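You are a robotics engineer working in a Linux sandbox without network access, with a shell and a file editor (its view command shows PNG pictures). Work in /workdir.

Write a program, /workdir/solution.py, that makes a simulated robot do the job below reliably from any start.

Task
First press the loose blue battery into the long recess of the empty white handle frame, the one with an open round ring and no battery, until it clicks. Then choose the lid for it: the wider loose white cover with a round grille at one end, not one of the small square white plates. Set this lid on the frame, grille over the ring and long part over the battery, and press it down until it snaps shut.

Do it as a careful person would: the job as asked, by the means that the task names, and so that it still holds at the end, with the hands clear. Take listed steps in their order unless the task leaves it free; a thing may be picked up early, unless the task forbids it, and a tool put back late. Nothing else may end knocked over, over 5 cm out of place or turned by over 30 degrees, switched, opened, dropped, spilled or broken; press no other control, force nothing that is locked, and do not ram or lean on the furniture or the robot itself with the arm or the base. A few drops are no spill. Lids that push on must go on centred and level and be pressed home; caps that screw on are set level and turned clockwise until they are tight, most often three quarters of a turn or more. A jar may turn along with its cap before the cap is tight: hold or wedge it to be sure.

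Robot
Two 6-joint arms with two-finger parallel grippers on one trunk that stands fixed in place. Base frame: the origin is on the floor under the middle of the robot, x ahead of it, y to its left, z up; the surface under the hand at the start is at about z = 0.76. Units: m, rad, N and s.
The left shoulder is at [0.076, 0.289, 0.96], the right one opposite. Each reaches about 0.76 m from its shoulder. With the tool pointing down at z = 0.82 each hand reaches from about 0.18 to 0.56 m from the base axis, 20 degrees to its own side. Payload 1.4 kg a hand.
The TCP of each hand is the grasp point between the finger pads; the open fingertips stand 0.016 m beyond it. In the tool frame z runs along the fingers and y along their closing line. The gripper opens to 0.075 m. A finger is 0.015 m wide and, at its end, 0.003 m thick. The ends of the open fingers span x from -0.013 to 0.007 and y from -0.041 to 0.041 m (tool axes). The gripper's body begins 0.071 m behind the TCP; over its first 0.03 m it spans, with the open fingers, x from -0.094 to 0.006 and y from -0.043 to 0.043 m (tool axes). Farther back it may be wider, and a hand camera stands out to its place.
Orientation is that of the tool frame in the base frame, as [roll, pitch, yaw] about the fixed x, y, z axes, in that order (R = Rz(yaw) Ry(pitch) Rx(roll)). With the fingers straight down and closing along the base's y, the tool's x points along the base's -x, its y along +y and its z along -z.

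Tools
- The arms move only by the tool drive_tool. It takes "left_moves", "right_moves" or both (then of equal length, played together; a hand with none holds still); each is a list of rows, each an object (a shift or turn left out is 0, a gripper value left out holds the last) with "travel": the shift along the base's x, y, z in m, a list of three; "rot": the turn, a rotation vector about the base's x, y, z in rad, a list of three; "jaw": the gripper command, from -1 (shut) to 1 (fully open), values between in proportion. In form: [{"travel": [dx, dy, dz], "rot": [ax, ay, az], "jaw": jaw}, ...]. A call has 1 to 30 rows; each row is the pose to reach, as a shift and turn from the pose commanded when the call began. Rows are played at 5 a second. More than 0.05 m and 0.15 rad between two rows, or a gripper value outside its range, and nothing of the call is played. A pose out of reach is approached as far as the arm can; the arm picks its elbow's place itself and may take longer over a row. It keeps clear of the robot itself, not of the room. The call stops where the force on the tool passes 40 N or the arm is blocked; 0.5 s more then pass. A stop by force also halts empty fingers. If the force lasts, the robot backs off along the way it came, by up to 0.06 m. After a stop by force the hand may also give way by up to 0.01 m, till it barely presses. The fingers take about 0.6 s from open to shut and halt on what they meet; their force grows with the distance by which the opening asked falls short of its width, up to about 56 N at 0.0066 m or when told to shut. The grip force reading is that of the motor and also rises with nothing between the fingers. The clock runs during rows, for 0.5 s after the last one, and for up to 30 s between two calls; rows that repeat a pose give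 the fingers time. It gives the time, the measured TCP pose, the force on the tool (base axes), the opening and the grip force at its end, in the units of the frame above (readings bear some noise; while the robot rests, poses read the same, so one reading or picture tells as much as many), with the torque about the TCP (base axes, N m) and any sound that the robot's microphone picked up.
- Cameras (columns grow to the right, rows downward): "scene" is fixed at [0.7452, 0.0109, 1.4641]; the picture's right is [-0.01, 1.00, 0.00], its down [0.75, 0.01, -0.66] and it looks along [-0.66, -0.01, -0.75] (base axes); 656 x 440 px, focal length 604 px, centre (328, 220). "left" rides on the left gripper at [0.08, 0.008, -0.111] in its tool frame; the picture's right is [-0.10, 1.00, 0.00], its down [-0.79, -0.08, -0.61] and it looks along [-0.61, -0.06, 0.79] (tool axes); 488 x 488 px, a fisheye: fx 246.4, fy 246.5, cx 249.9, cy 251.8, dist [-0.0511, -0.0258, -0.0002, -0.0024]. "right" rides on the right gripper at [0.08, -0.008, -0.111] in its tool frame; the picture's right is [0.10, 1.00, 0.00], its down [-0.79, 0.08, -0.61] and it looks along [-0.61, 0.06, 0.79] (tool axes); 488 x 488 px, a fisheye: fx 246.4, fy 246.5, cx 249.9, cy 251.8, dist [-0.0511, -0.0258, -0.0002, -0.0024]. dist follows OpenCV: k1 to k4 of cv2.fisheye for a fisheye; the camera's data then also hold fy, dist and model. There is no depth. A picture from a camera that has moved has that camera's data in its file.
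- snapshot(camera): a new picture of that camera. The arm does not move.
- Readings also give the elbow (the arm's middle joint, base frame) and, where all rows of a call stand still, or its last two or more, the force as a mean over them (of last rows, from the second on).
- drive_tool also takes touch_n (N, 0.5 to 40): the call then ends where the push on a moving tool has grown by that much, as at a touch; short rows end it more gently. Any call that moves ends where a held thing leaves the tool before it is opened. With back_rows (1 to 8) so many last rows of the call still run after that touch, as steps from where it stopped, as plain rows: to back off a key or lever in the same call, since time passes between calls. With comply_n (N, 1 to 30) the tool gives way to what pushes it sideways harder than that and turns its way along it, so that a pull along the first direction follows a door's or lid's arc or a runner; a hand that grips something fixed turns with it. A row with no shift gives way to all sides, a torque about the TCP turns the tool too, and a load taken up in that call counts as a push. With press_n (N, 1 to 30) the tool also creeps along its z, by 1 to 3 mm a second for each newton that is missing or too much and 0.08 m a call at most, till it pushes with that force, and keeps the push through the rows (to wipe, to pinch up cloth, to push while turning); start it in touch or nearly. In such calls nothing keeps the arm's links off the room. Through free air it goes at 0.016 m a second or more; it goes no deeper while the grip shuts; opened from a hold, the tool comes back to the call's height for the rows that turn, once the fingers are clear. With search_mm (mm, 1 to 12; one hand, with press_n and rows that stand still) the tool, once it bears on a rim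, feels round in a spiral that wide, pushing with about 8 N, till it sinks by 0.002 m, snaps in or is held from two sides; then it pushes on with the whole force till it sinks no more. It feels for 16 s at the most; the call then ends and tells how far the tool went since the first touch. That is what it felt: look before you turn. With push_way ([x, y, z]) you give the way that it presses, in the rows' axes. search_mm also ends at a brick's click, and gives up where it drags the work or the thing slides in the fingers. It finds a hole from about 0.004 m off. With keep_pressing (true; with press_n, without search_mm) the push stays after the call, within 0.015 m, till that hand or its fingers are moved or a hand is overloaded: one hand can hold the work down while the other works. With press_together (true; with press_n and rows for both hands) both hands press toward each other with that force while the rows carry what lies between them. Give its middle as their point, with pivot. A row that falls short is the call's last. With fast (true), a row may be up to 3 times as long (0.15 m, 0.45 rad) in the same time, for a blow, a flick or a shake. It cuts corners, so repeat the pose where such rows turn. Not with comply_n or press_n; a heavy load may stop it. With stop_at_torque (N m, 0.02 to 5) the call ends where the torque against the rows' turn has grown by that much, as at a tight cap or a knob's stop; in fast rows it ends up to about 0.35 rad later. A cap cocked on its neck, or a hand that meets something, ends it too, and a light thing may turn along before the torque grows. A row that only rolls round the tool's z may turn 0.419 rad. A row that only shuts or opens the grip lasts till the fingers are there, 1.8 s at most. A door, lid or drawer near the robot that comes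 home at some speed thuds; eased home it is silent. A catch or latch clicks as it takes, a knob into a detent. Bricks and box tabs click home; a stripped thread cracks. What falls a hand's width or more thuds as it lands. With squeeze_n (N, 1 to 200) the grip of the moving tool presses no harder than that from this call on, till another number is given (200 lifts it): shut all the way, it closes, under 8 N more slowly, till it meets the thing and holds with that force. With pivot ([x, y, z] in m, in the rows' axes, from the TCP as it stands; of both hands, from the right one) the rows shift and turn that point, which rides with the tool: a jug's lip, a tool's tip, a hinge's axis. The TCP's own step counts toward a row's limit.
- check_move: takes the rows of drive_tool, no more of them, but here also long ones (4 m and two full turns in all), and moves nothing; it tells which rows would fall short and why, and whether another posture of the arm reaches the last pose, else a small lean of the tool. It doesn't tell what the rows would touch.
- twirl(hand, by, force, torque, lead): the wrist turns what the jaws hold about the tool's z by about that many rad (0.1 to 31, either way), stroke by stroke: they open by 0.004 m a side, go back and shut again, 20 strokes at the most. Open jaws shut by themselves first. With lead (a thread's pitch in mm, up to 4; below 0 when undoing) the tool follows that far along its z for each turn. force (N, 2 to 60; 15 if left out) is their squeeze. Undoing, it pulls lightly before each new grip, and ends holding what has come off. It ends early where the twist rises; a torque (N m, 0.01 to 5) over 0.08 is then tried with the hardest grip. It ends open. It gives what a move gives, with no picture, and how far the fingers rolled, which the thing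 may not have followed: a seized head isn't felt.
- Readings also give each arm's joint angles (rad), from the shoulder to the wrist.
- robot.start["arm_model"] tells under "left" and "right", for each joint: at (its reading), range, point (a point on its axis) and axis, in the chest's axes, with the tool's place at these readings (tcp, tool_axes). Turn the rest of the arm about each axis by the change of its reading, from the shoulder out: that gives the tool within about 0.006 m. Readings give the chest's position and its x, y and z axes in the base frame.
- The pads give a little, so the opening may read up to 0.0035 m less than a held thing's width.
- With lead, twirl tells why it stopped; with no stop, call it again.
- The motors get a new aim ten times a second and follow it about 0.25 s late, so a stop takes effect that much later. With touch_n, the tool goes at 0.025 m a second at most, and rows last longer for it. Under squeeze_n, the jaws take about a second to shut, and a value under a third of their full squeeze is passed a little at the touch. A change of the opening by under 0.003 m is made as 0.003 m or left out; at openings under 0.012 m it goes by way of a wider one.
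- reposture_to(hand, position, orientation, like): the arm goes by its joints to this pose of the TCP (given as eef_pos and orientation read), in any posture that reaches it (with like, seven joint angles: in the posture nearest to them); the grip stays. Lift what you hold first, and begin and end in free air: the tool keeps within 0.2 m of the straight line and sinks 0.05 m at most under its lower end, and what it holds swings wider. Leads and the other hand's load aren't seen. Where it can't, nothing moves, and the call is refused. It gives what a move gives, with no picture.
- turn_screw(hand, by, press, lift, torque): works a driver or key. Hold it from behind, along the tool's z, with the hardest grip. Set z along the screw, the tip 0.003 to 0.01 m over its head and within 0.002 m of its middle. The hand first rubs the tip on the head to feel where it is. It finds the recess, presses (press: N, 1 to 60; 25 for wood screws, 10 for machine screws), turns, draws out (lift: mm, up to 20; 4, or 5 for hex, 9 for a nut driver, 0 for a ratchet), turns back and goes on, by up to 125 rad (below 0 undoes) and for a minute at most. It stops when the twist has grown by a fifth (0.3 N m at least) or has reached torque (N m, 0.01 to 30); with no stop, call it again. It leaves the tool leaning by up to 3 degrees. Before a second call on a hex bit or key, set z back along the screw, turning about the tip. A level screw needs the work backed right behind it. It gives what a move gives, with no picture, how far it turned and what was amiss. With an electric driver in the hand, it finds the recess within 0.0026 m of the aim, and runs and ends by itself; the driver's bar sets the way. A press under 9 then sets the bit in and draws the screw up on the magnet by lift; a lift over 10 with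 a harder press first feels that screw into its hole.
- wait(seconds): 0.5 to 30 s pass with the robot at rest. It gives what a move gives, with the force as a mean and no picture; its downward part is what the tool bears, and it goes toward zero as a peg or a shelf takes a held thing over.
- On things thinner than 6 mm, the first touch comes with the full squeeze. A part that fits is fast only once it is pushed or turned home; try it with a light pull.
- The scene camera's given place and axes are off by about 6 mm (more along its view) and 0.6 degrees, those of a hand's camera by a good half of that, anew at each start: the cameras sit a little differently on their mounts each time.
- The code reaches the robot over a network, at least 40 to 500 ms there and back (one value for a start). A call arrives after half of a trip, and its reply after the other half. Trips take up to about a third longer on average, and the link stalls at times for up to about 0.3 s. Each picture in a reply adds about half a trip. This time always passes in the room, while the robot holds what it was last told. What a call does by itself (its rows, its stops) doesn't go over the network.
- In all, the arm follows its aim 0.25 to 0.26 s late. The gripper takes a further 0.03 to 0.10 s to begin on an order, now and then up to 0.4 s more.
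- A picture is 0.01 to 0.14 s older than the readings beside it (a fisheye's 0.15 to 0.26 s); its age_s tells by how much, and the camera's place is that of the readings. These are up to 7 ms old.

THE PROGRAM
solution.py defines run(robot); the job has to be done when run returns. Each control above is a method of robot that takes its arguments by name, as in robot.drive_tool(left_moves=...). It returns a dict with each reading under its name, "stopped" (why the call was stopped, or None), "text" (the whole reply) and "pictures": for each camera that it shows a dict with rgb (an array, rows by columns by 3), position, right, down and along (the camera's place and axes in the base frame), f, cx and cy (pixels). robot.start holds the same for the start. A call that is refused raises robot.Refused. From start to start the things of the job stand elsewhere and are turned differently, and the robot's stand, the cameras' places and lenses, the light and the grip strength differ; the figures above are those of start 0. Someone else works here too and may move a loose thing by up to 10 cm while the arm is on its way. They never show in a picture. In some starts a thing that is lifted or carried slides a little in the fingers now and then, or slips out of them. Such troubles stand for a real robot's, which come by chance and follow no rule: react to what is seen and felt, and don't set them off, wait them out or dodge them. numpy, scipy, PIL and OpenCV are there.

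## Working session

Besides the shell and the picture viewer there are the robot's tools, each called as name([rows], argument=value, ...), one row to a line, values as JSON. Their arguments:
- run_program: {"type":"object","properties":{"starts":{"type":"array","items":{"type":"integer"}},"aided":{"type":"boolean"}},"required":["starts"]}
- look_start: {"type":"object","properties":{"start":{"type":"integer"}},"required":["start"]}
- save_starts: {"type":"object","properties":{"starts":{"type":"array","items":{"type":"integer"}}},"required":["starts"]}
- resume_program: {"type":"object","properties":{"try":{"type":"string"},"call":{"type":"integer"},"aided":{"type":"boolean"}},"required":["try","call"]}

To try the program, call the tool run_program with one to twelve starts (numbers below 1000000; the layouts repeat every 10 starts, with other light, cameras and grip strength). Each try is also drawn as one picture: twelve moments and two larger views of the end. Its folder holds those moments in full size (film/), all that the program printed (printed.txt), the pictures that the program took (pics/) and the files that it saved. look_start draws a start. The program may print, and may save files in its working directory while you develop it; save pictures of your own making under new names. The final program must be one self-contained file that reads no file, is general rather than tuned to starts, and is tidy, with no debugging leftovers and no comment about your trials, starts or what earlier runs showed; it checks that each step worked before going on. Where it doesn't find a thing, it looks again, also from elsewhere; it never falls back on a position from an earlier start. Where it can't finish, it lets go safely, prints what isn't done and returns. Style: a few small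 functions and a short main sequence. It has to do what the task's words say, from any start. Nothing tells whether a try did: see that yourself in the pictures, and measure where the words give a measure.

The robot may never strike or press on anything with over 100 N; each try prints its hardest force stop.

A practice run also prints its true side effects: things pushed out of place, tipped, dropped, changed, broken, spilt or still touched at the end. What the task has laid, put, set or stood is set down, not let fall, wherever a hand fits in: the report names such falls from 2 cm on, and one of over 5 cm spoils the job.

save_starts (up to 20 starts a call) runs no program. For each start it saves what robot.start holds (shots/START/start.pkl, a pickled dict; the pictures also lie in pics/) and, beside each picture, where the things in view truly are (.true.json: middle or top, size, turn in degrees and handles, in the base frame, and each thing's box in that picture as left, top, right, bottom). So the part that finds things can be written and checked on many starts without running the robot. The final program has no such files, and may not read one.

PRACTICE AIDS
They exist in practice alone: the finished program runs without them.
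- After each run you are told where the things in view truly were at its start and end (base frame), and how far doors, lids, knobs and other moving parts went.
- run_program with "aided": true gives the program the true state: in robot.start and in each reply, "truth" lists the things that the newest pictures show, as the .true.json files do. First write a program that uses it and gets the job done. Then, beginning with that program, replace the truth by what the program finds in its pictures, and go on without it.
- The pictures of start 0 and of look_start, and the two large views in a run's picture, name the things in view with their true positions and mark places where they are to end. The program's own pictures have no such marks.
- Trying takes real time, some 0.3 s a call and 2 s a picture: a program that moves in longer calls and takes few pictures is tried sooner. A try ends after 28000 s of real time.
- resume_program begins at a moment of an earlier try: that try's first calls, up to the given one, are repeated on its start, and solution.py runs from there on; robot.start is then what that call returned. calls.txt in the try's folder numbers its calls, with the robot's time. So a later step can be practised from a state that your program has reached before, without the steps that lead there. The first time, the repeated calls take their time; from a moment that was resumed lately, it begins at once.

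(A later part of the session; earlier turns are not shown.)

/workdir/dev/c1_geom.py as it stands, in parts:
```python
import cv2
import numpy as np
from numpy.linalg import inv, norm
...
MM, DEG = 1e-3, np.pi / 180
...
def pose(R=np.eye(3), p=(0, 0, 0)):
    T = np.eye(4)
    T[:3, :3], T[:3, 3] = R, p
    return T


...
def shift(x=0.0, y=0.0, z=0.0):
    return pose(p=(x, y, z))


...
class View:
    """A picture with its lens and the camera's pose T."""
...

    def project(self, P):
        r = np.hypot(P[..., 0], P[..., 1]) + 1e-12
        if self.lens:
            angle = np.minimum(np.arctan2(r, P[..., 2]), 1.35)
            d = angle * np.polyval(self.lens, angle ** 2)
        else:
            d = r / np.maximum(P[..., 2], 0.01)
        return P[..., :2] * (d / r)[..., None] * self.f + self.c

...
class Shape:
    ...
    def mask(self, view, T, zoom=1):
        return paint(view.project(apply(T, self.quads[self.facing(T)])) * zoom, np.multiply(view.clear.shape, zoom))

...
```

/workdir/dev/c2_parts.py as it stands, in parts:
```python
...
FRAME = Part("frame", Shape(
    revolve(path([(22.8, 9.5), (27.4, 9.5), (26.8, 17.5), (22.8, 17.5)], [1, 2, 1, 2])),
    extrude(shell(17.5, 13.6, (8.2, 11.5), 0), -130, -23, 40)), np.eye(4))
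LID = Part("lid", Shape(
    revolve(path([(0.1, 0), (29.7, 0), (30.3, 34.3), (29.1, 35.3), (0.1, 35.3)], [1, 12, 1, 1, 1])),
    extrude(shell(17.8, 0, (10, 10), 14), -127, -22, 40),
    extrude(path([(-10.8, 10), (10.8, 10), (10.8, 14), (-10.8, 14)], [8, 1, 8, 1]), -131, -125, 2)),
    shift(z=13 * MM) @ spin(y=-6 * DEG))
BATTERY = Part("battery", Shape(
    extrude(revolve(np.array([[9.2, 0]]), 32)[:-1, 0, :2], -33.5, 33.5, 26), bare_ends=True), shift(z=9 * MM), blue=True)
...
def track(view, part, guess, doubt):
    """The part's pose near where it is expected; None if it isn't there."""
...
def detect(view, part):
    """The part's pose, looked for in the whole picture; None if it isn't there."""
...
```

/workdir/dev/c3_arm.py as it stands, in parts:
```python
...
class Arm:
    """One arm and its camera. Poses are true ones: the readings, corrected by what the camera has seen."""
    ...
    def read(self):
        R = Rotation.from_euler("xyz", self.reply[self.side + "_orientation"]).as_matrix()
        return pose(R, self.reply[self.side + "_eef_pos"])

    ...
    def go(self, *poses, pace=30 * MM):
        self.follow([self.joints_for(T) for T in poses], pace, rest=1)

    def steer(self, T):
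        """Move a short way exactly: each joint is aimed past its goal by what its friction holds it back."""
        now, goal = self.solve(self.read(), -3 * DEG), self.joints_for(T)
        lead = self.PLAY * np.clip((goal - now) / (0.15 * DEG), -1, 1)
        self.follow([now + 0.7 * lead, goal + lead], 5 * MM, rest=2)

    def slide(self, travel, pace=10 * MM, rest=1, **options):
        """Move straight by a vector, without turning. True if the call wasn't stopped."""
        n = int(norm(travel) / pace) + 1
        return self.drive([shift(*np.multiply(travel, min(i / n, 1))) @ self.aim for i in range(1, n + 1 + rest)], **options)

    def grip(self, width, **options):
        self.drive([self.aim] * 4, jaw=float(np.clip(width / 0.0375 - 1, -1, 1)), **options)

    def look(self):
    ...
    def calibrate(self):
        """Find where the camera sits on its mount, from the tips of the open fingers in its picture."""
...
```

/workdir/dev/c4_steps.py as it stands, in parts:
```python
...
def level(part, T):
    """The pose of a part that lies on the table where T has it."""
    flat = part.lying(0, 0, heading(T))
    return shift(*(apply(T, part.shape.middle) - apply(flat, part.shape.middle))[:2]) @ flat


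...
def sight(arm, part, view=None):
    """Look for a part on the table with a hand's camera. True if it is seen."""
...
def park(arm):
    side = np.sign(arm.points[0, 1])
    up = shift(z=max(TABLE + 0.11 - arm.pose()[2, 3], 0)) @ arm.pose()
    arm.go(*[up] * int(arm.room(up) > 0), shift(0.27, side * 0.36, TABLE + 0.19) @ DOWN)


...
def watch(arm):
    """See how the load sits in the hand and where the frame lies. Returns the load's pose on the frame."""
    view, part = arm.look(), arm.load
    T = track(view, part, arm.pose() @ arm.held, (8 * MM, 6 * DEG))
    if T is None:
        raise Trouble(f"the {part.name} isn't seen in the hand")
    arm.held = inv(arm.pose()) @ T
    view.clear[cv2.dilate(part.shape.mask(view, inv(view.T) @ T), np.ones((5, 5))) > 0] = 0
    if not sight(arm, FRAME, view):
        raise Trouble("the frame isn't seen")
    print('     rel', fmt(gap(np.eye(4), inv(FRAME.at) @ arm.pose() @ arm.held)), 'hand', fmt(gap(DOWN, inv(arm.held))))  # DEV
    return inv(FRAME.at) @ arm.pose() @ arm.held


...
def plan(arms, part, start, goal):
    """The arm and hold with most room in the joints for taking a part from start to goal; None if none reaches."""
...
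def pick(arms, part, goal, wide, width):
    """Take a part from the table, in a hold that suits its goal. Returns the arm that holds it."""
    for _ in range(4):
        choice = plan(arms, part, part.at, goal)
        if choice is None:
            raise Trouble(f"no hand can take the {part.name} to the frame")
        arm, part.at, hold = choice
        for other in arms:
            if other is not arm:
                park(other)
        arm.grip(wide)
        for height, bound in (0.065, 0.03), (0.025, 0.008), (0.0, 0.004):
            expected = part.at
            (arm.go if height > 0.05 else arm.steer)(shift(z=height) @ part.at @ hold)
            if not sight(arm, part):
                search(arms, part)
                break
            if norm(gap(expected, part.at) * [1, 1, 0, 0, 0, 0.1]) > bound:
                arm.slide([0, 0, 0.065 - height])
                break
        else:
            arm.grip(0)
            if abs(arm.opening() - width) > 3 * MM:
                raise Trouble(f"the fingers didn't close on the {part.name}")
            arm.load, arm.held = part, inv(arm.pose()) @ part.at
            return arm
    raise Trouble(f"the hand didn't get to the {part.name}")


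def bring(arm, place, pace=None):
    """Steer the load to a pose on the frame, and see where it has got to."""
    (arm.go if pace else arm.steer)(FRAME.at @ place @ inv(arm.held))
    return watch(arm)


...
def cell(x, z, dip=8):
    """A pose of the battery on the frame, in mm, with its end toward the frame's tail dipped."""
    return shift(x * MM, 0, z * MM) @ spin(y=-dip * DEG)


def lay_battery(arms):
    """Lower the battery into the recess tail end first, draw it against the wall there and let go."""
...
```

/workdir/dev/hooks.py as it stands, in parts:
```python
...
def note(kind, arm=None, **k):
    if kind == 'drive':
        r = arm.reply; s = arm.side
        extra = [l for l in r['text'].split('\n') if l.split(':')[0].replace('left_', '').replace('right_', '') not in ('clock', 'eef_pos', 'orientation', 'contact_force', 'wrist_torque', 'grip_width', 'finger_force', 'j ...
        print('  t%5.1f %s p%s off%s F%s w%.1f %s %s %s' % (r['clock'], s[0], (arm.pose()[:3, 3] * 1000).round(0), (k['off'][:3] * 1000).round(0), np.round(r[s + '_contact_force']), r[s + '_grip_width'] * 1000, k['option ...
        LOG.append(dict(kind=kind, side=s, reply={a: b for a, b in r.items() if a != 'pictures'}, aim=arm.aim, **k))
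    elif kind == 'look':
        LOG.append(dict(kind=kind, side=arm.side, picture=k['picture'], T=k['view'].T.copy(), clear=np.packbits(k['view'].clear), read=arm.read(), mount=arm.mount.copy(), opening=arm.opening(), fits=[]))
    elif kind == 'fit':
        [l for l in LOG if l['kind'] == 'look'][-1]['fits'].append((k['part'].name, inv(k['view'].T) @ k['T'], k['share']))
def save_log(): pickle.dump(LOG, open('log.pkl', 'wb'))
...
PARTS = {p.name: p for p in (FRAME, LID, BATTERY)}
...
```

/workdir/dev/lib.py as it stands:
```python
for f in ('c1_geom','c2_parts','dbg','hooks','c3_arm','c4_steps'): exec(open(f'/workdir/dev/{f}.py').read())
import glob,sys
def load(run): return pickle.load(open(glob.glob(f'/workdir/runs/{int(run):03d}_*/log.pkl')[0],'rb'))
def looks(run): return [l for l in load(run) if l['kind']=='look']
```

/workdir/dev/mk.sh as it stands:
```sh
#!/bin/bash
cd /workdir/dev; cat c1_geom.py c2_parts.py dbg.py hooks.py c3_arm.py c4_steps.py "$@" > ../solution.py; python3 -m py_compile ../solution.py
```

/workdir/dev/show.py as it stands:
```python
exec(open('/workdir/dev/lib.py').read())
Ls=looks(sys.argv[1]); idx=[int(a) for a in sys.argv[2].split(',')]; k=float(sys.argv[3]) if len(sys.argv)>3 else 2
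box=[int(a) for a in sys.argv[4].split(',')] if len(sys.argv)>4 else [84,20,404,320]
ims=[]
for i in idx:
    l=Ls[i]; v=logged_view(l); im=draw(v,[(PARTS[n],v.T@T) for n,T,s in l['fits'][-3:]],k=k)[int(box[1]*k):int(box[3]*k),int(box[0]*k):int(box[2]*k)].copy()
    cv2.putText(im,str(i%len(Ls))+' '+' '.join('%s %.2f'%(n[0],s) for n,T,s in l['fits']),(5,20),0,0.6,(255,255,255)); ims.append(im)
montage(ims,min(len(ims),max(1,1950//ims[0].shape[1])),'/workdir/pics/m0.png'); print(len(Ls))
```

View /workdir/pics/m0.png

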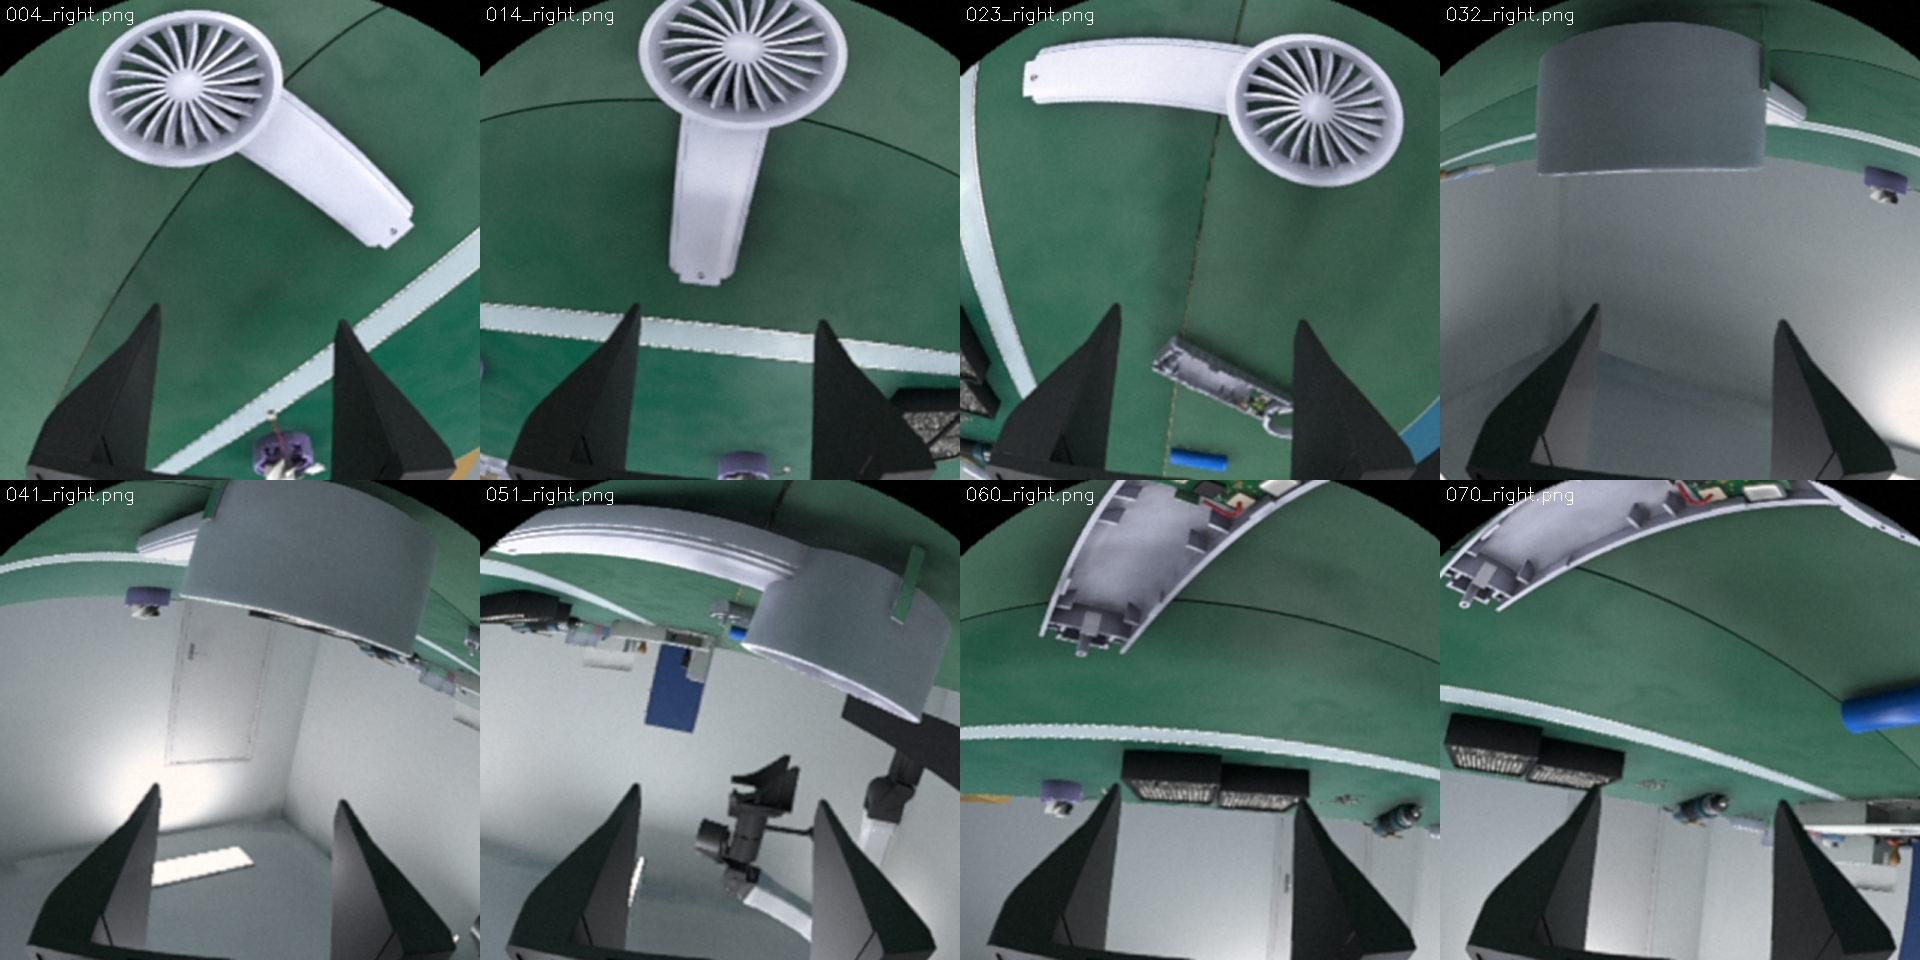

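```bash
cd /workdir; python3 - <<'E'
exec(open('/workdir/dev/lib.py').read())
L=load(13)
for l in L:
    if l['kind']=='drive' and 'snap' in l['reply']['text']:
        r=l['reply']; print({k:v for k,v in r.items() if k not in('truth','text')}); print(r['text'])
        print(r['truth'])
E
cat runs/013*/calls.txt | cut -c1-100 | tail -32
```

```text
{'stopped': None, 'clock': 56.8, 'left_eef_pos': [0.2955, 0.039, 0.7964], 'left_orientation': [-3.093, 0.031, 3.044], 'left_contact_force': [-0.9, 1.2, 8.9], 'left_mean force': [-1.5, 0.36, 8.61], 'left_wrist_torque': [0.14, 0.07, 0.07], 'left_grip_width': 0.0, 'left_finger_force': 39.0, 'left_joint angles': [0.752, 0.579, 0.0, 1.836, 0.672, 1.552, 0.654], 'left_elbow': [0.18, 0.1878, 1.1808], 'right_eef_pos': [0.2694, -0.3577, 0.9502], 'right_orientation': [-3.137, -0.007, 3.136], 'right_contact_force': [2.0, 0.1, -0.5], 'right_mean force': [1.41, 0.21, 0.17], 'right_wrist_torque': [0.0, 0.01, -0.05], 'right_grip_width': 0.0749, 'right_finger_force': 0.1, 'right_joint angles': [-0.222, -0.031, 0.0, 1.976, 1.203, 1.576, -0.215], 'right_elbow': [0.0721, -0.303, 1.2239], "left joints allow a turn about the tool's z of": [2.793, -1.396], 'chest position': [-0.0001, 0.0001, 0.9599], 'chest axes': [[1.0, 0.0, 0.0001], [0.0, 1.0, 0.0], [-0.0001, 0.0, 1.0]], 'heard': 'snap'}
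clock: 56.8
left_eef_pos: [0.2955, 0.039, 0.7964]
left_orientation: [-3.093, 0.031, 3.044]
left_contact_force: [-0.9, 1.2, 8.9]
left_mean force: [-1.5, 0.36, 8.61]
left_wrist_torque: [0.14, 0.07, 0.07]
left_grip_width: 0.0
left_finger_force: 39.0
left_joint angles: [0.752, 0.579, 0.0, 1.836, 0.672, 1.552, 0.654]
left_elbow: [0.18, 0.1878, 1.1808]
right_eef_pos: [0.2694, -0.3577, 0.9502]
right_orientation: [-3.137, -0.007, 3.136]
right_contact_force: [2.0, 0.1, -0.5]
right_mean force: [1.41, 0.21, 0.17]
right_wrist_torque: [0.0, 0.01, -0.05]
right_grip_width: 0.0749
right_finger_force: 0.1
right_joint angles: [-0.222, -0.031, 0.0, 1.976, 1.203, 1.576, -0.215]
right_elbow: [0.0721, -0.303, 1.2239]
left joints allow a turn about the tool's z of: [2.793, -1.396]
chest position: [-0.0001, 0.0001, 0.9599]
chest axes: [[1.0, 0.0, 0.0001], [0.0, 1.0, 0.0], [-0.0001, 0.0, 1.0]]
heard: snap
[{'name': 'handle frame', 'centre': [0.259, 0.05, 0.77], 'size': [0.054, 0.157, 0.021], 'yaw': 83.0, 'tilt': 0, 'foot_top_z': [0.76, 0.781]}, {'name': 'battery cell', 'centre': [0.294, 0.046, 0.771], 'size': [0.018, 0.065, 0.018], 'yaw': 83.0, 'tilt': 0, 'foot_top_z': [0.762, 0.78]}, {'name': 'rear shell', 'centre': [0.387, -0.2, 0.779], 'size': [0.062, 0.16, 0.048], 'yaw': 90.0, 'tilt': 6, 'foot_top_z': [0.746, 0.811]}, {'name': 'screw tray', 'centre': [0.619, 0.028, 0.773], 'size': [0.082, 0.114, 0.027], 'yaw': 94.0, 'tilt': 0, 'foot_top_z': [0.76, 0.787]}, {'name': 'motor lead', 'centre': [0.555, -0.392, 0.775], 'corners': [[0.535, -0.379, 0.766], [0.573, -0.407, 0.776], [0.573, -0.407, 0.776], [0.535, -0.379, 0.766]], 'top_z': 0.782}, {'name': 'fan rotor', 'centre': [0.588, -0.422, 0.793], 'moves': 'turns', 'axis': [0.0, 0.0, 1.0], 'pivot': [0.588, -0.422, 0.79], 'now': 0.0, 'shut_open': [0.0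, 360.0]}, {'name': 'motor housing', 'centre': [0.588, -0.422, 0.773], 'size': [0.059, 0.059, 0.026], 'yaw': -135.0, 'tilt': 0, 'foot_top_z': [0.76, 0.786]}, {'name': 'driver bit', 'centre': [0.623, 0.315, 0.778], 'moves': 'turns', 'axis': [0.95, 0.32, 0.0], 'pivot': [0.617, 0.312, 0.778], 'now': 0.0, 'shut_open': [0.0, 360.0]}, {'name': 'vane wheel', 'centre': [0.438, 0.47, 0.783], 'moves': 'turns', 'axis': [0.0, 0.0, 1.0], 'pivot': [0.438, 0.47, 0.782], 'now': 0.0, 'shut_open': [0.0, 360.0]}]
21 34.5 s snapshot
22 36.8 s drive_tool
23 37.1 s snapshot
24 39.0 s drive_tool
25 39.3 s snapshot
26 41.7 s drive_tool
27 44.4 s drive_tool
28 44.8 s snapshot
29 46.8 s drive_tool
30 49.1 s drive_tool
31 49.4 s snapshot
32 51.5 s drive_tool
33 51.9 s snapshot
34 54.1 s drive_tool
35 54.4 s snapshot
36 56.8 s drive_tool
37 57.1 s snapshot
38 59.3 s drive_tool
39 59.7 s snapshot
40 61.9 s drive_tool
41 62.3 s snapshot
42 64.5 s drive_tool
43 64.9 s snapshot
44 67.0 s drive_tool
45 67.5 s snapshot
46 69.7 s drive_tool
47 70.0 s snapshot
48 72.2 s drive_tool
49 72.6 s snapshot
50 75.9 s drive_tool
51 77.9 s drive_tool
52 78.3 s snapshot
```

```bash
cd /workdir; python3 - <<'E'
s=open('dev/c4_steps.py').read()
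s=s.replace('''    view, part = arm.look(), arm.load
    T = track(view, part, arm.pose() @ arm.held, (8 * MM, 6 * DEG))
''','''    view, part = arm.look(), arm.load
    T = track(view if part.blue else view.without(FRAME.shape, FRAME.at, 7), part, arm.pose() @ arm.held, (8 * MM, 6 * DEG))
''')
s=s.replace('''    view.clear[cv2.dilate(part.shape.mask(view, inv(view.T) @ T), np.ones((5, 5))) > 0] = 0
    if not sight(arm, FRAME, view):
''','''    if not sight(arm, FRAME, view.without(part.shape, T, 2)):
''')
s+='''

def push(arm, limit):
    """Push down harder and harder, up to a force. True as soon as something snaps."""
    for _ in range(int(limit / 2) + 6):
        moved = arm.slide([0, 0, -0.006], pace=4 * MM, rest=2)
        if "snap" in arm.reply.get("heard", ""):
            return True
        if not moved or arm.reply[arm.side + "_contact_force"][2] > limit:
            break
    return False


def press_battery(arm):
    arm.grip(0)
    hand = pose((inv(FRAME.at) @ arm.pose())[:3, :3])
    for height in 36, 29:
        arm.steer(FRAME.at @ cell(-87, height, 0) @ hand @ shift(-0.003, 0, -0.016))
        sight(arm, FRAME)
    arm.steer(FRAME.at @ cell(-87, 22, 0) @ hand @ shift(-0.003, 0, -0.016))
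    snapped = push(arm, 22)
    arm.go(shift(z=0.04) @ arm.pose())
    return snapped


# ---------------------------------------------------------------- the lid

def over(z, y=0):
    """A pose of the lid on the frame, in mm from its seat."""
    return shift(0, y * MM, (13.6 + z) * MM)
'''
open('dev/c4_steps.py','w').write(s)
s=open('dev/c1_geom.py').read()
s=s.replace("import cv2\n","import copy\n\nimport cv2\n",1)
s=s.replace('''    def project(self, P):''','''    def without(self, shape, T, margin):
        """This view with a shape's place, and so many pixels round it, left out."""
        view = copy.copy(self)
        view.clear = self.clear * (1 - cv2.dilate(shape.mask(self, inv(self.T) @ T), np.ones((2 * margin + 1,) * 2)))
        return view

    def project(self, P):''',1)
open('dev/c1_geom.py','w').write(s)
E
cat > dev/e10.py <<'E'


def run(robot):
    try: main(robot)
    finally: save_log()

def main(robot):
    arms = [Arm(robot, 'left'), Arm(robot, 'right')]
    print([a.calibrate() for a in arms])
    sv = View(robot.start['pictures']['scene'])
    for p in FRAME, BATTERY, LID: p.at = level(p, detect(sv, p))
    sight(arms[0], FRAME)
    for i in range(4):
        try: arm = lay_battery(arms); break
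        except Trouble as e:
            print('TROUBLE', e); a = arms[0]; a.load = None; a.grip(0.04); a.slide([0, 0, 0.03]); sight(a, BATTERY)
    print('SNAP', press_battery(arm))
    park(arm)
    arm = arms[1]
    arm.go(shift(z=0.06) @ FRAME.at @ over(0) @ plan(arms, LID, LID.at, FRAME.at @ over(0))[2]); sight(arm, FRAME)
    arm = pick(arms, LID, FRAME.at @ over(0), 0.075, 0.059)
    arm.steer(shift(z=0.036) @ arm.pose()); arm.look()
    bring(arm, over(30), True)
    for z in 28, 22, 16, 12, 8, 5, 2:
        try: bring(arm, over(z))
        except Trouble as e: print('TROUBLE', e)
    print('SNAP', push(arm, 30)); arm.look()
    arm.go(arm.pose()); arm.grip(0.075); arm.go(shift(z=0.05) @ arm.pose()); arm.look()
E
bash dev/mk.sh e10.py
```

```text
(no output)
```

run_program(starts=[14], aided=true)

```text
start 14: the program crashed; ended at 86 s after 47 calls; force stops 0; side effects: shell is still touched; picture: runs/014_start14/film.png
truly, at the start (base frame, m): handle frame middle [0.255, 0.049, 0.771], turned 83.0 degrees; battery cell middle [0.335, 0.17, 0.769], turned 90.0 degrees; rear shell middle [0.387, -0.2, 0.779], turned 90.0 degrees; screw tray middle [0.619, 0.028, 0.773], turned 94.0 degrees; screw tray middle [0.638, 0.115, 0.773], turned 96.0 degrees; vane wheel middle [0.438, 0.47, 0.783], turned to 0.0 degrees (shut 0.0, open 360.0); motor lead middle [0.555, -0.392, 0.775]
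truly, at the end (base frame, m): handle frame middle [0.26, 0.051, 0.771], turned 84.0 degrees; rear shell middle [0.387, -0.2, 0.779], turned 90.0 degrees; battery cell middle [0.295, 0.048, 0.772], turned 81.0 degrees; vane wheel middle [0.438, 0.47, 0.783], turned to 0.0 degrees (shut 0.0, open 360.0); motor lead middle [0.555, -0.392, 0.775]; fan rotor middle [0.588, -0.422, 0.793], turned to 0.0 degrees (shut 0.0, open 360.0); motor housing middle [0.588, -0.422, 0.773], turned -135.0 degrees; air speed tester middle [0.497, 0.508, 0.778], turned 90.0 degrees; screw tray middle [0.619, 0.028, 0.773], turned 94.0 degrees; driver bit middle [0.623, 0.315, 0.778], turned to 0.0 degrees (shut 0.0, open 360.0); cooling plate middle [0.669, -0.451, 0.762], turned 82.0 degrees; screw tray middle [0.638, 0.115, 0.773], turned 96.0 degrees
truly, parts that move: vane wheel turns from 0 (shut) to 360 (open) degrees: 0 at the start, 0 to 0 on the way, 0 at the end; fan rotor turns from 0 (shut) to 360 (open) degrees: 0 at the start, 0 to 0 on the way, 0 at the end; fan button slides from 0 (shut) to 1 (open) mm: -0 at the start, -0 to -0 on the way, -0 at the end; driver bit turns from 0 (shut) to 360 (open) degrees: 0 at the start, 0 to 0 on the way, 0 at the end; fan rotor turns from 0 (shut) to 360 (open) degrees: 0 at the start, 0 to 0 on the way, 0 at the end; fan rotor turns from 0 (shut) to 360 (open) degrees: 0 at the start, 0 to 0 on the way, 0 at the end
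.  41. 804.] off[-0. -4. 11.] F[-0. -0.  5.] w0.0   TRUE F[209.  56.] 174 b[-86.7   0.3  17. ] y-3 t1 z7
  t 59.1 l p[298.  39. 800.] off[-0. -5. 12.] F[-2. -1.  6.] w0.0  ['heard: snap'] TRUE F[209.  56.] 174 b[-86.6  -0.7  12. ] y-3 t12 z1
  t 60.6 l p[297.  40. 833.] off[-1.  0. -7.] F[-1.  0. -2.] w0.0   TRUE F[209.  56.] 174 b[-86.6  -0.7  12. ] y-3 t12 z1
SNAP True
  t 64.5 l p[270. 358. 948.] off[-0. -2. -2.] F[-1. -2. -2.] w0.0   TRUE F[209.  56.] 174 b[-86.6  -0.7  12. ] y-3 t12 z1
   plan right room 25 [   0.0    0.0   35.0 mm |   0.0   0.0 -90.0 deg]
  t 69.0 r p[211.  45. 874.] off[-1. -5.  6.] F[-2. -6.  1.] w74.9   TRUE F[209.  56.] 174 b[-86.6  -0.7  12. ] y-3 t12 z1
     see frame f1.00 #14 fix [   0.2   -0.4   -1.9 mm |  -2.4  -1.0  -0.0 deg] moved [ 12.6 -14. ] 3.3
   plan right room 25 [   0.0    0.0   35.0 mm |   0.0   0.0 -90.0 deg]
  t 71.6 l p[269. 358. 948.] off[-1. -2. -2.] F[-2. -1. -1.] w0.0   TRUE F[209.  56.] 174 b[-86.6  -0.7  12. ] y-3 t12 z1
  t 73.2 r p[213.  41. 877.] off[-1. -4.  6.] F[-2. -6.  0.] w74.9   TRUE F[209.  56.] 174 b[-86.6  -0.7  12. ] y-3 t12 z1
  t 76.2 r p[ 360. -193.  872.] off[ 1. -0. -1.] F[-1.  0. -1.] w74.9   TRUE F[209.  56.] 174 b[-86.6  -0.7  12. ] y-3 t12 z1
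     see lid l0.99 #15 fix [  -0.5   -0.1    4.2 mm |  -0.4   2.7   0.0 deg] moved [-16.7 -22.5] 4.5
  t 80.5 r p[ 341. -216.  831.] off[1. 1. 3.] F[-1.  0.  1.] w74.9   TRUE F[209.  56.] 174 b[-86.6  -0.7  12. ] y-3 t12 z1
     see lid l0.95 #16 fix [  -0.1   -0.1    1.1 mm |  -0.4   0.6   0.0 deg] moved [-3.4  2.6] 0.6
  t 83.5 r p[ 338. -212.  807.] off[2. 1. 3.] F[ 0. -1.  1.] w74.9   TRUE F[209.  56.] 174 b[-86.6  -0.7  12. ] y-3 t12 z1
     see lid l0.96 #17 fix [   0.0   -0.2    0.2 mm |  -0.7  -0.2   0.1 deg] moved [-0.1  1.5] 0.2
  t 85.8 r p[ 338. -212.  807.] off[2. 1. 3.] F[-1. -1.  2.] w51.1   TRUE F[209.  56.] 174 b[-86.6  -0.7  12. ] y-3 t12 z1
Traceback (most recent call last):
  File "solution.py", line 699, in run
    try: main(robot)
         ~~~~^^^^^^^
  File "solution.py", line 716, in main
    arm = pick(arms, LID, FRAME.at @ over(0), 0.075, 0.059)
  File "solution.py", line 636, in pick
    raise Trouble(f"the fingers didn't close on the {part.name}")
<run_path>.Trouble: the fingers didn't close on the lid
```

```bash
cd /workdir; sed -n 1,200p runs/014*/printed.txt | cut -c1-170 | sed -n 10,48p; python3 dev/show.py 14 14,15,16,17 1.5
```

```text
  t 18.8 l p[337. 169. 781.] off[ 2. -1.  5.] F[ 0. -0.  3.] w40.0   TRUE F[204.  55.] 173 
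     see battery b0.99 #5 fix [   0.0    0.0    0.4 mm |  -0.0   0.1  -0.0 deg] moved [-1.  -1.1] 0.1
  t 21.3 l p[338. 167. 781.] off[ 3. -2.  5.] F[ 2. -0.  3.] w16.9   TRUE F[204.  55.] 173 
  t 24.5 l p[338. 167. 809.] off[-3.  1. -6.] F[-0.  1. -3.] w16.9   TRUE F[204.  55.] 173 
  t 26.6 l p[292.  45. 816.] off[ 1.  3. -1.] F[-2.  3.  0.] w16.9   TRUE F[204.  55.] 173 b[-86.   -6.3  43. ] y0 t7 z30
     see frame b1.02 f0.91 #6 fix [  -0.1   -0.2    4.4 mm |  -1.3   0.4   0.0 deg] moved [-4.  -3.2] -0.1
     rel [ -87.4   -5.4   39.7 mm |  -1.3  -6.9  -0.1 deg] hand [   1.8   -0.4   12.3 mm |  12.0  -0.6 179.6 deg]
  t 29.4 l p[286.  41. 804.] off[4. 1. 3.] F[ 1. -0.  2.] w16.9   TRUE F[204.  55.] 173 b[-80.4  -2.5  35. ] y0 t8 z21
     see frame b1.00 f0.95 #7 fix [  -0.1   -0.0   -0.0 mm |  -0.3   0.8   0.0 deg] moved [-0.1 -0.7] -0.2
     rel [ -80.6   -2.1   33.5 mm |  -0.6  -7.8   0.4 deg] hand [   1.1   -0.3   11.4 mm | -12.6   0.5 -179.4 deg]
  t 31.8 l p[286.  41. 798.] off[-1.  2.  1.] F[-4.  2.  0.] w16.9   TRUE F[204.  55.] 173 b[-79.5  -1.4  28. ] y0 t9 z14
     see frame b1.00 f0.89 #8 fix [  -0.0    0.0   -0.2 mm |   0.1   0.2  -0.0 deg] moved [0.9 0.8] 0.1
     rel [ -80.1   -1.5   26.7 mm |  -0.5  -8.0   0.0 deg] hand [   0.9   -0.3   11.4 mm | -12.5   0.5 -179.4 deg]
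  t 34.1 l p[287.  40. 792.] off[-3.  1.  1.] F[-4.  2.  1.] w16.9   TRUE F[204.  55.] 173 b[-80.6  -0.6  22. ] y0 t9 z8
     see frame b1.00 f0.90 #9 fix [   0.2    0.0   -0.6 mm |   0.0  -1.1   0.0 deg] moved [-0.1 -0. ] 0.3
     rel [ -81.3   -0.3   19.8 mm |  -0.3  -9.5  -0.2 deg] hand [   0.7   -0.4   11.2 mm | -12.3   0.5 -179.4 deg]
  t 36.8 l p[298.  38. 794.] off[-4.  0. -3.] F[-1.  1. -1.] w16.9   TRUE F[207.  55.] 173 b[-87.8   0.6  24. ] y0 t8 z11
     see frame b1.00 f0.90 #10 fix [  -0.1   -0.0   -0.2 mm |  -0.3   0.8   0.0 deg] moved [3.3 0.1] -0.3
     rel [ -88.6    0.7   24.4 mm |  -0.4  -7.2   0.3 deg] hand [   0.6   -0.3   11.0 mm | -12.5   0.6 -179.5 deg]
  t 39.0 l p[297.  39. 791.] off[-2.  1. -4.] F[ 3. -2. -1.] w16.9   TRUE F[208.  52.] 175 b[-87.5  -2.1  19. ] y-2 t6 z7
     see frame b1.00 f0.87 #11 fix [  -0.0   -0.0    1.1 mm |  -0.2   0.2   0.0 deg] moved [ 0.4 -3.6] 1.8
     rel [ -87.3   -1.1   19.3 mm |  -0.5  -5.6  -1.8 deg] hand [   0.2   -0.3   10.5 mm | -13.0   0.6 -179.4 deg]
  t 46.2 l p[297.  39. 790.] off[-2.  1. -4.] F[ 3. -3. -2.] w23.8   TRUE F[209.  55.] 174 b[-86.6  -0.7  18. ] y-3 t4 z7
  t 48.8 l p[296.  39. 814.] off[-3.  2. -6.] F[ 0.  0. -2.] w28.1   TRUE F[209.  56.] 174 b[-86.6  -0.7  18. ] y-3 t4 z7
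  t 50.6 l p[296.  40. 814.] off[-2.  2. -6.] F[ 0.  1. -2.] w0.0   TRUE F[209.  56.] 174 b[-86.6  -0.7  18. ] y-3 t4 z7
  t 52.5 l p[297.  39. 811.] off[-1.  2.  2.] F[-3.  3.  1.] w0.0   TRUE F[209.  56.] 174 b[-86.6  -0.7  18. ] y-3 t4 z7
     see frame f0.93 #12 fix [   0.0   -0.0   -0.2 mm |  -0.0  -0.2   0.0 deg] moved [1.1 4.7] -1.2
  t 55.0 l p[299.  41. 805.] off[ 0. -3.  5.] F[ 1. -1.  2.] w0.0   TRUE F[209.  56.] 174 b[-86.6  -0.7  18. ] y-3 t3 z7
     see frame f0.92 #13 fix [  -0.0   -0.0   -0.6 mm |  -0.2   0.1   0.0 deg] moved [1.6 1. ] 0.0
  t 57.5 l p[298.  41. 804.] off[-0. -4. 11.] F[-0. -0.  5.] w0.0   TRUE F[209.  56.] 174 b[-86.7   0.3  17. ] y-3 t1 z7
  t 59.1 l p[298.  39. 800.] off[-0. -5. 12.] F[-2. -1.  6.] w0.0  ['heard: snap'] TRUE F[209.  56.] 174 b[-86.6  -0.7  12. ] y-3 t12 z1
  t 60.6 l p[297.  40. 833.] off[-1.  0. -7.] F[-1.  0. -2.] w0.0   TRUE F[209.  56.] 174 b[-86.6  -0.7  12. ] y-3 t12 z1
SNAP True
  t 64.5 l p[270. 358. 948.] off[-0. -2. -2.] F[-1. -2. -2.] w0.0   TRUE F[209.  56.] 174 b[-86.6  -0.7  12. ] y-3 t12 z1
   plan right room 25 [   0.0    0.0   35.0 mm |   0.0   0.0 -90.0 deg]
  t 69.0 r p[211.  45. 874.] off[-1. -5.  6.] F[-2. -6.  1.] w74.9   TRUE F[209.  56.] 174 b[-86.6  -0.7  12. ] y-3 t12 z1
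     see frame f1.00 #14 fix [   0.2   -0.4   -1.9 mm |  -2.4  -1.0  -0.0 deg] moved [ 12.6 -14. ] 3.3
   plan right room 25 [   0.0    0.0   35.0 mm |   0.0   0.0 -90.0 deg]
  t 71.6 l p[269. 358. 948.] off[-1. -2. -2.] F[-2. -1. -1.] w0.0   TRUE F[209.  56.] 174 b[-86.6  -0.7  12. ] y-3 t12 z1
18
```

View /workdir/pics/m0.png

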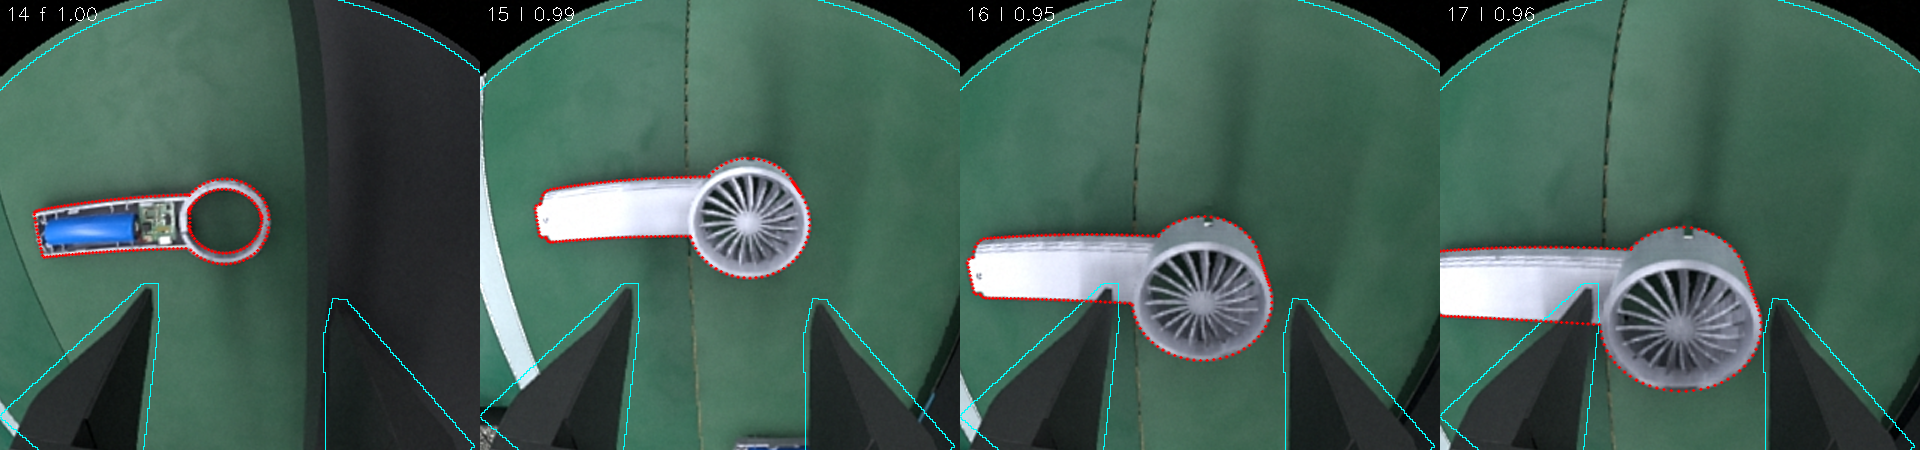

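View /workdir/runs/014_start14/film.png

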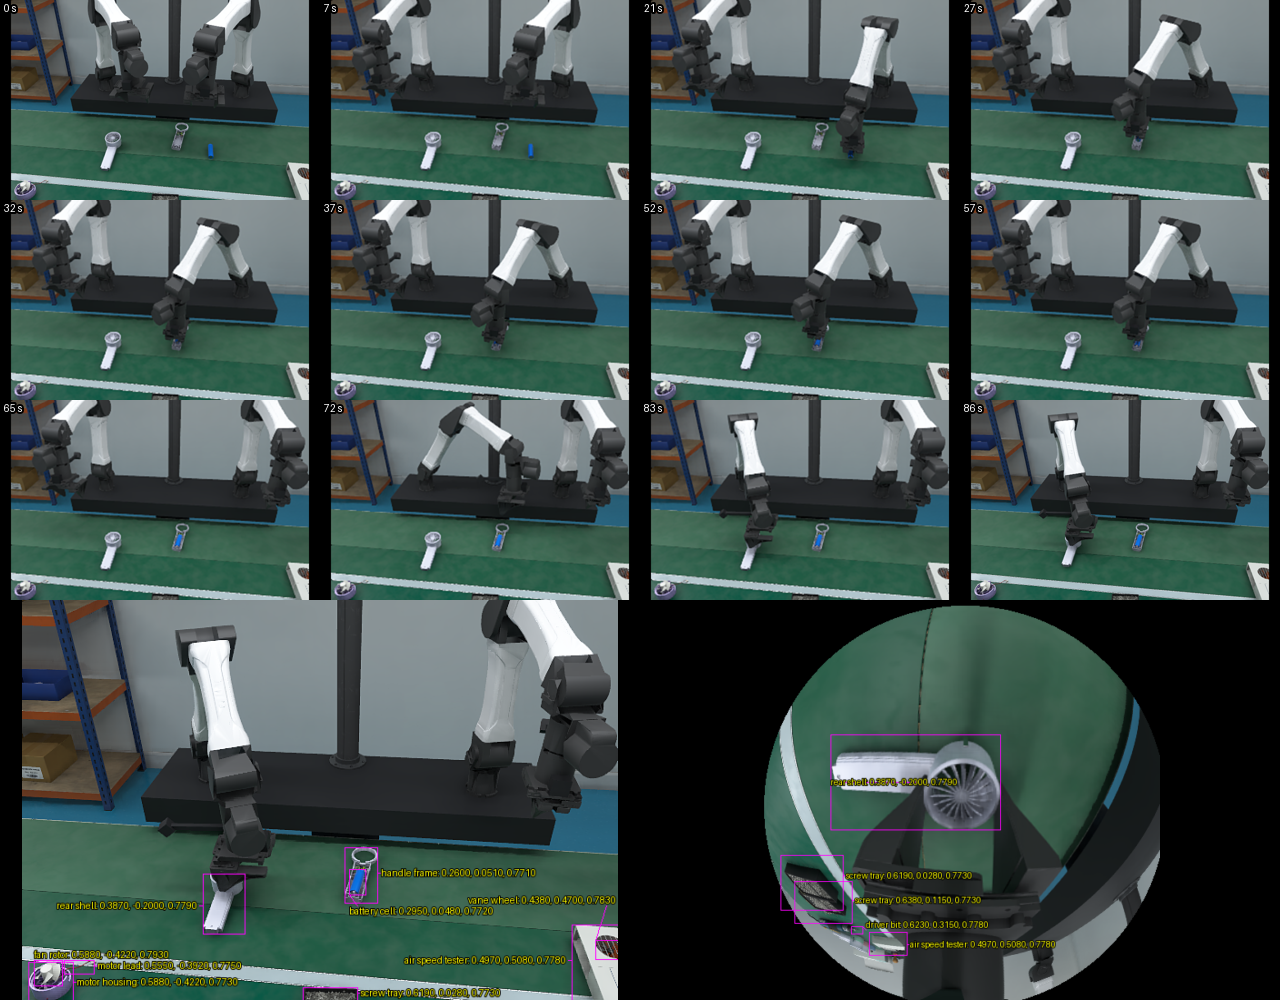

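```bash
cd /workdir; head -3 runs/014*/calls.txt; tail -3 runs/014*/calls.txt
cat >> dev/hooks.py <<'E'


import base64, zlib
STATES = {}
ARMS = []
RESUME = None
class Spy:
    """Counts the calls and keeps the program's state before each."""
    def __init__(self, robot): self._r, self.n = robot, (RESUME or {}).get('n', 0)
    def __getattr__(self, k):
        v = getattr(self._r, k)
        if k in ('start', 'Refused'): return v
        def call(*a, **kw):
            STATES[self.n] = dict(n=self.n, parts={n: p.at for n, p in PARTS.items()}, arms=[{k: (x.name if isinstance(x, Part) else {a: b for a, b in x.items() if a not in ('pictures', 'truth')} if k == 'reply' else x) for k, x in a.__dict__.items() if k != 'robot'} for a in ARMS])
            self.n += 1
            return v(*a, **kw)
        return call
def restore(robot):
    for d in RESUME['arms']:
        a = Arm.__new__(Arm); a.__dict__.update(d); a.robot = robot; a.load = PARTS.get(d['load']); ARMS.append(a)
    for n, T in RESUME['parts'].items(): PARTS[n].at = T
    return ARMS
def dev_run(robot, main):
    robot = Spy(robot)
    try: main(robot)
    finally:
        try: robot.__getattr__('snapshot')(camera='scene')
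        except Exception: pass
        save_log(); pickle.dump(STATES, open('states.pkl', 'wb'))
E
cat > dev/mk.sh <<'E'
#!/bin/bash
# mk.sh exp.py [run call]
cd /workdir/dev; cat c1_geom.py c2_parts.py dbg.py hooks.py c3_arm.py c4_steps.py "$1" > ../solution.py
if [ -n "$2" ]; then python3 - "$2" "$3" >> ../solution.py <<'P'
import sys,glob,pickle,base64,zlib
S=pickle.load(open(glob.glob(f'/workdir/runs/{int(sys.argv[1]):03d}_*/states.pkl')[0],'rb'))
print('\nRESUME = pickle.loads(zlib.decompress(base64.b64decode(%r)))'%base64.b64encode(zlib.compress(pickle.dumps(S[int(sys.argv[2])]))))
P
fi
python3 -m py_compile ../solution.py
E
python3 - <<'E'
s=open('/workdir/dev/e10.py').read()
s=s.replace('''    try: main(robot)
    finally: save_log()''','''    dev_run(robot, main)''').replace("arms = [Arm(robot, 'left'), Arm(robot, 'right')]","arms = ARMS; arms += [Arm(robot, 'left'), Arm(robot, 'right')]")
s=s.replace("0.075, 0.059)","0.075, 0.052); arm.look()")
open('/workdir/dev/e10.py','w').write(s)
s=open('/workdir/dev/hooks.py').read()
s=s.replace("print('  t%5.1f %s p%s","print('%3d' % getattr(arm.robot, 'n', 0) + ' t%5.1f %s p%s")
open('/workdir/dev/hooks.py','w').write(s)
E
sed -i 's/abs(arm.opening() - width) > 3 \* MM/abs(arm.opening() - width) > 0.18 * width/' dev/c4_steps.py
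bash dev/mk.sh e10.py
```

```text
1 0.2 s snapshot
2 0.7 s snapshot
3 3.0 s snapshot
45 83.5 s drive_tool
46 83.8 s snapshot
47 85.8 s drive_tool
```

run_program(starts=[14], aided=true)

```text
start 14: the program crashed; ended at 118 s after 66 calls; force stops 0; side effects: frame was pushed out of place; frame is still touched; shell is still touched; cell s1 is still touched; picture: runs/015_start14/film.png
truly, at the start (base frame, m): handle frame middle [0.255, 0.049, 0.771], turned 83.0 degrees; battery cell middle [0.335, 0.17, 0.769], turned 90.0 degrees; rear shell middle [0.387, -0.2, 0.779], turned 90.0 degrees; screw tray middle [0.619, 0.028, 0.773], turned 94.0 degrees; screw tray middle [0.638, 0.115, 0.773], turned 96.0 degrees; vane wheel middle [0.438, 0.47, 0.783], turned to 0.0 degrees (shut 0.0, open 360.0); motor lead middle [0.555, -0.392, 0.775]
truly, at the end (base frame, m): handle frame middle [0.235, 0.354, 0.964], turned 90.0 degrees; battery cell middle [0.27, 0.354, 0.966], turned 89.0 degrees; rear shell middle [0.247, 0.057, 0.815], turned 80.0 degrees; vane wheel middle [0.438, 0.47, 0.783], turned to 0.0 degrees (shut 0.0, open 360.0); air speed tester middle [0.497, 0.508, 0.778], turned 90.0 degrees; cell charger plug middle [0.438, 0.66, 0.83], turned 90.0 degrees; driver bit middle [0.623, 0.315, 0.778], turned to 0.0 degrees (shut 0.0, open 360.0); screw tray middle [0.619, 0.028, 0.773], turned 94.0 degrees; screw tray middle [0.638, 0.115, 0.773], turned 96.0 degrees
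truly, parts that move: vane wheel turns from 0 (shut) to 360 (open) degrees: 0 at the start, 0 to 0 on the way, 0 at the end; fan rotor turns from 0 (shut) to 360 (open) degrees: 0 at the start, 0 to 0 on the way, 0 at the end; fan button slides from 0 (shut) to 1 (open) mm: -0 at the start, -0 to -0 on the way, -0 at the end; driver bit turns from 0 (shut) to 360 (open) degrees: 0 at the start, 0 to 0 on the way, 0 at the end; fan rotor turns from 0 (shut) to 360 (open) degrees: 0 at the start, 0 to 0 on the way, 0 at the end; fan rotor turns from 0 (shut) to 360 (open) degrees: 0 at the start, 0 to 0 on the way, 0 at the end
0.4  15. ] y-1 t2 z5
 46 t 79.1 l p[303.  32. 758.] off[ 2. -3. 33.] F[-2.  3. 19.] w16.9   TRUE F[216.  47.] 174 b[-86.6  -0.7  15. ] y-1 t2 z5
 47 t 80.7 l p[303.  31. 758.] off[ 2. -3. 39.] F[-3.  3. 23.] w16.9   TRUE F[216.  47.] 174 b[-86.7   0.3  15. ] y-1 t2 z5
 48 t 82.4 l p[301.  34. 792.] off[-2.  2. -6.] F[ 2. -1. -2.] w16.9   TRUE F[213.  49.] 174 b[-86.7   0.3  46. ] y-1 t3 z36
SNAP False
 49 t 86.5 l p[270. 359. 949.] off[-0. -1. -1.] F[-1. -0. -3.] w16.9   TRUE F[183. 353.] 180 
   plan right room 25 [   0.0    0.0   35.0 mm |   0.0   0.0 -90.0 deg]
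 50 t 91.1 r p[212.  36. 875.] off[ 0. -9.  6.] F[-2. -7.  2.] w74.9   TRUE F[183. 354.] 180 
   plan right room 25 [   0.0    0.0   35.0 mm |   0.0   0.0 -90.0 deg]
 52 t 94.1 l p[271. 360. 949.] off[ 1. -0. -1.] F[-1. -0. -2.] w16.9   TRUE F[183. 354.] 180 
 53 t 95.7 r p[212.  36. 875.] off[ 0. -8.  6.] F[-1. -5.  2.] w74.9   TRUE F[183. 354.] 180 
 54 t 98.8 r p[ 359. -194.  870.] off[-0. -1. -3.] F[-4. -1. -0.] w74.9   TRUE F[183. 354.] 180 
     see lid l0.94 #15 fix [  -0.6   -0.6    1.3 mm |  -1.9   3.6   0.2 deg] moved [-17.2 -20.4] 3.9
 56 t103.1 r p[ 341. -214.  832.] off[0. 2. 3.] F[0. 0. 2.] w74.9   TRUE F[184. 354.] 180 
     see lid l0.97 #16 fix [  -0.1   -0.3    1.8 mm |  -1.1   0.7   0.1 deg] moved [-2.   2.1] 0.9
 58 t106.1 r p[ 339. -210.  807.] off[2. 2. 4.] F[1. 0. 1.] w74.9   TRUE F[184. 354.] 180 
     see lid l0.96 #17 fix [  -0.0   -0.2    0.5 mm |  -0.7   0.0   0.1 deg] moved [-0.7  1.6] 0.3
 60 t108.6 r p[ 339. -211.  807.] off[2. 2. 4.] F[-1. -1.  1.] w51.1   TRUE F[184. 354.] 180 
 62 t112.3 r p[ 338. -211.  842.] off[-3. -2. -5.] F[-0.  1. -2.] w51.1   TRUE F[184. 354.] 180 
 64 t115.9 r p[211.  43. 840.] off[0. 0. 2.] F[-2. -5. -0.] w51.1   TRUE F[184. 354.] 180 
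Traceback (most recent call last):
  File "solution.py", line 728, in run
    dev_run(robot, main)
    ~~~~~~~^^^^^^^^^^^^^
  File "solution.py", line 383, in dev_run
    try: main(robot)
         ~~~~^^^^^^^
  File "solution.py", line 746, in main
    bring(arm, over(30), True)
    ~~~~~^^^^^^^^^^^^^^^^^^^^^
  File "solution.py", line 674, in bring
    return watch(arm)
  File "solution.py", line 617, in watch
    raise Trouble("the frame isn't seen")
<run_path>.Trouble: the frame isn't seen
```

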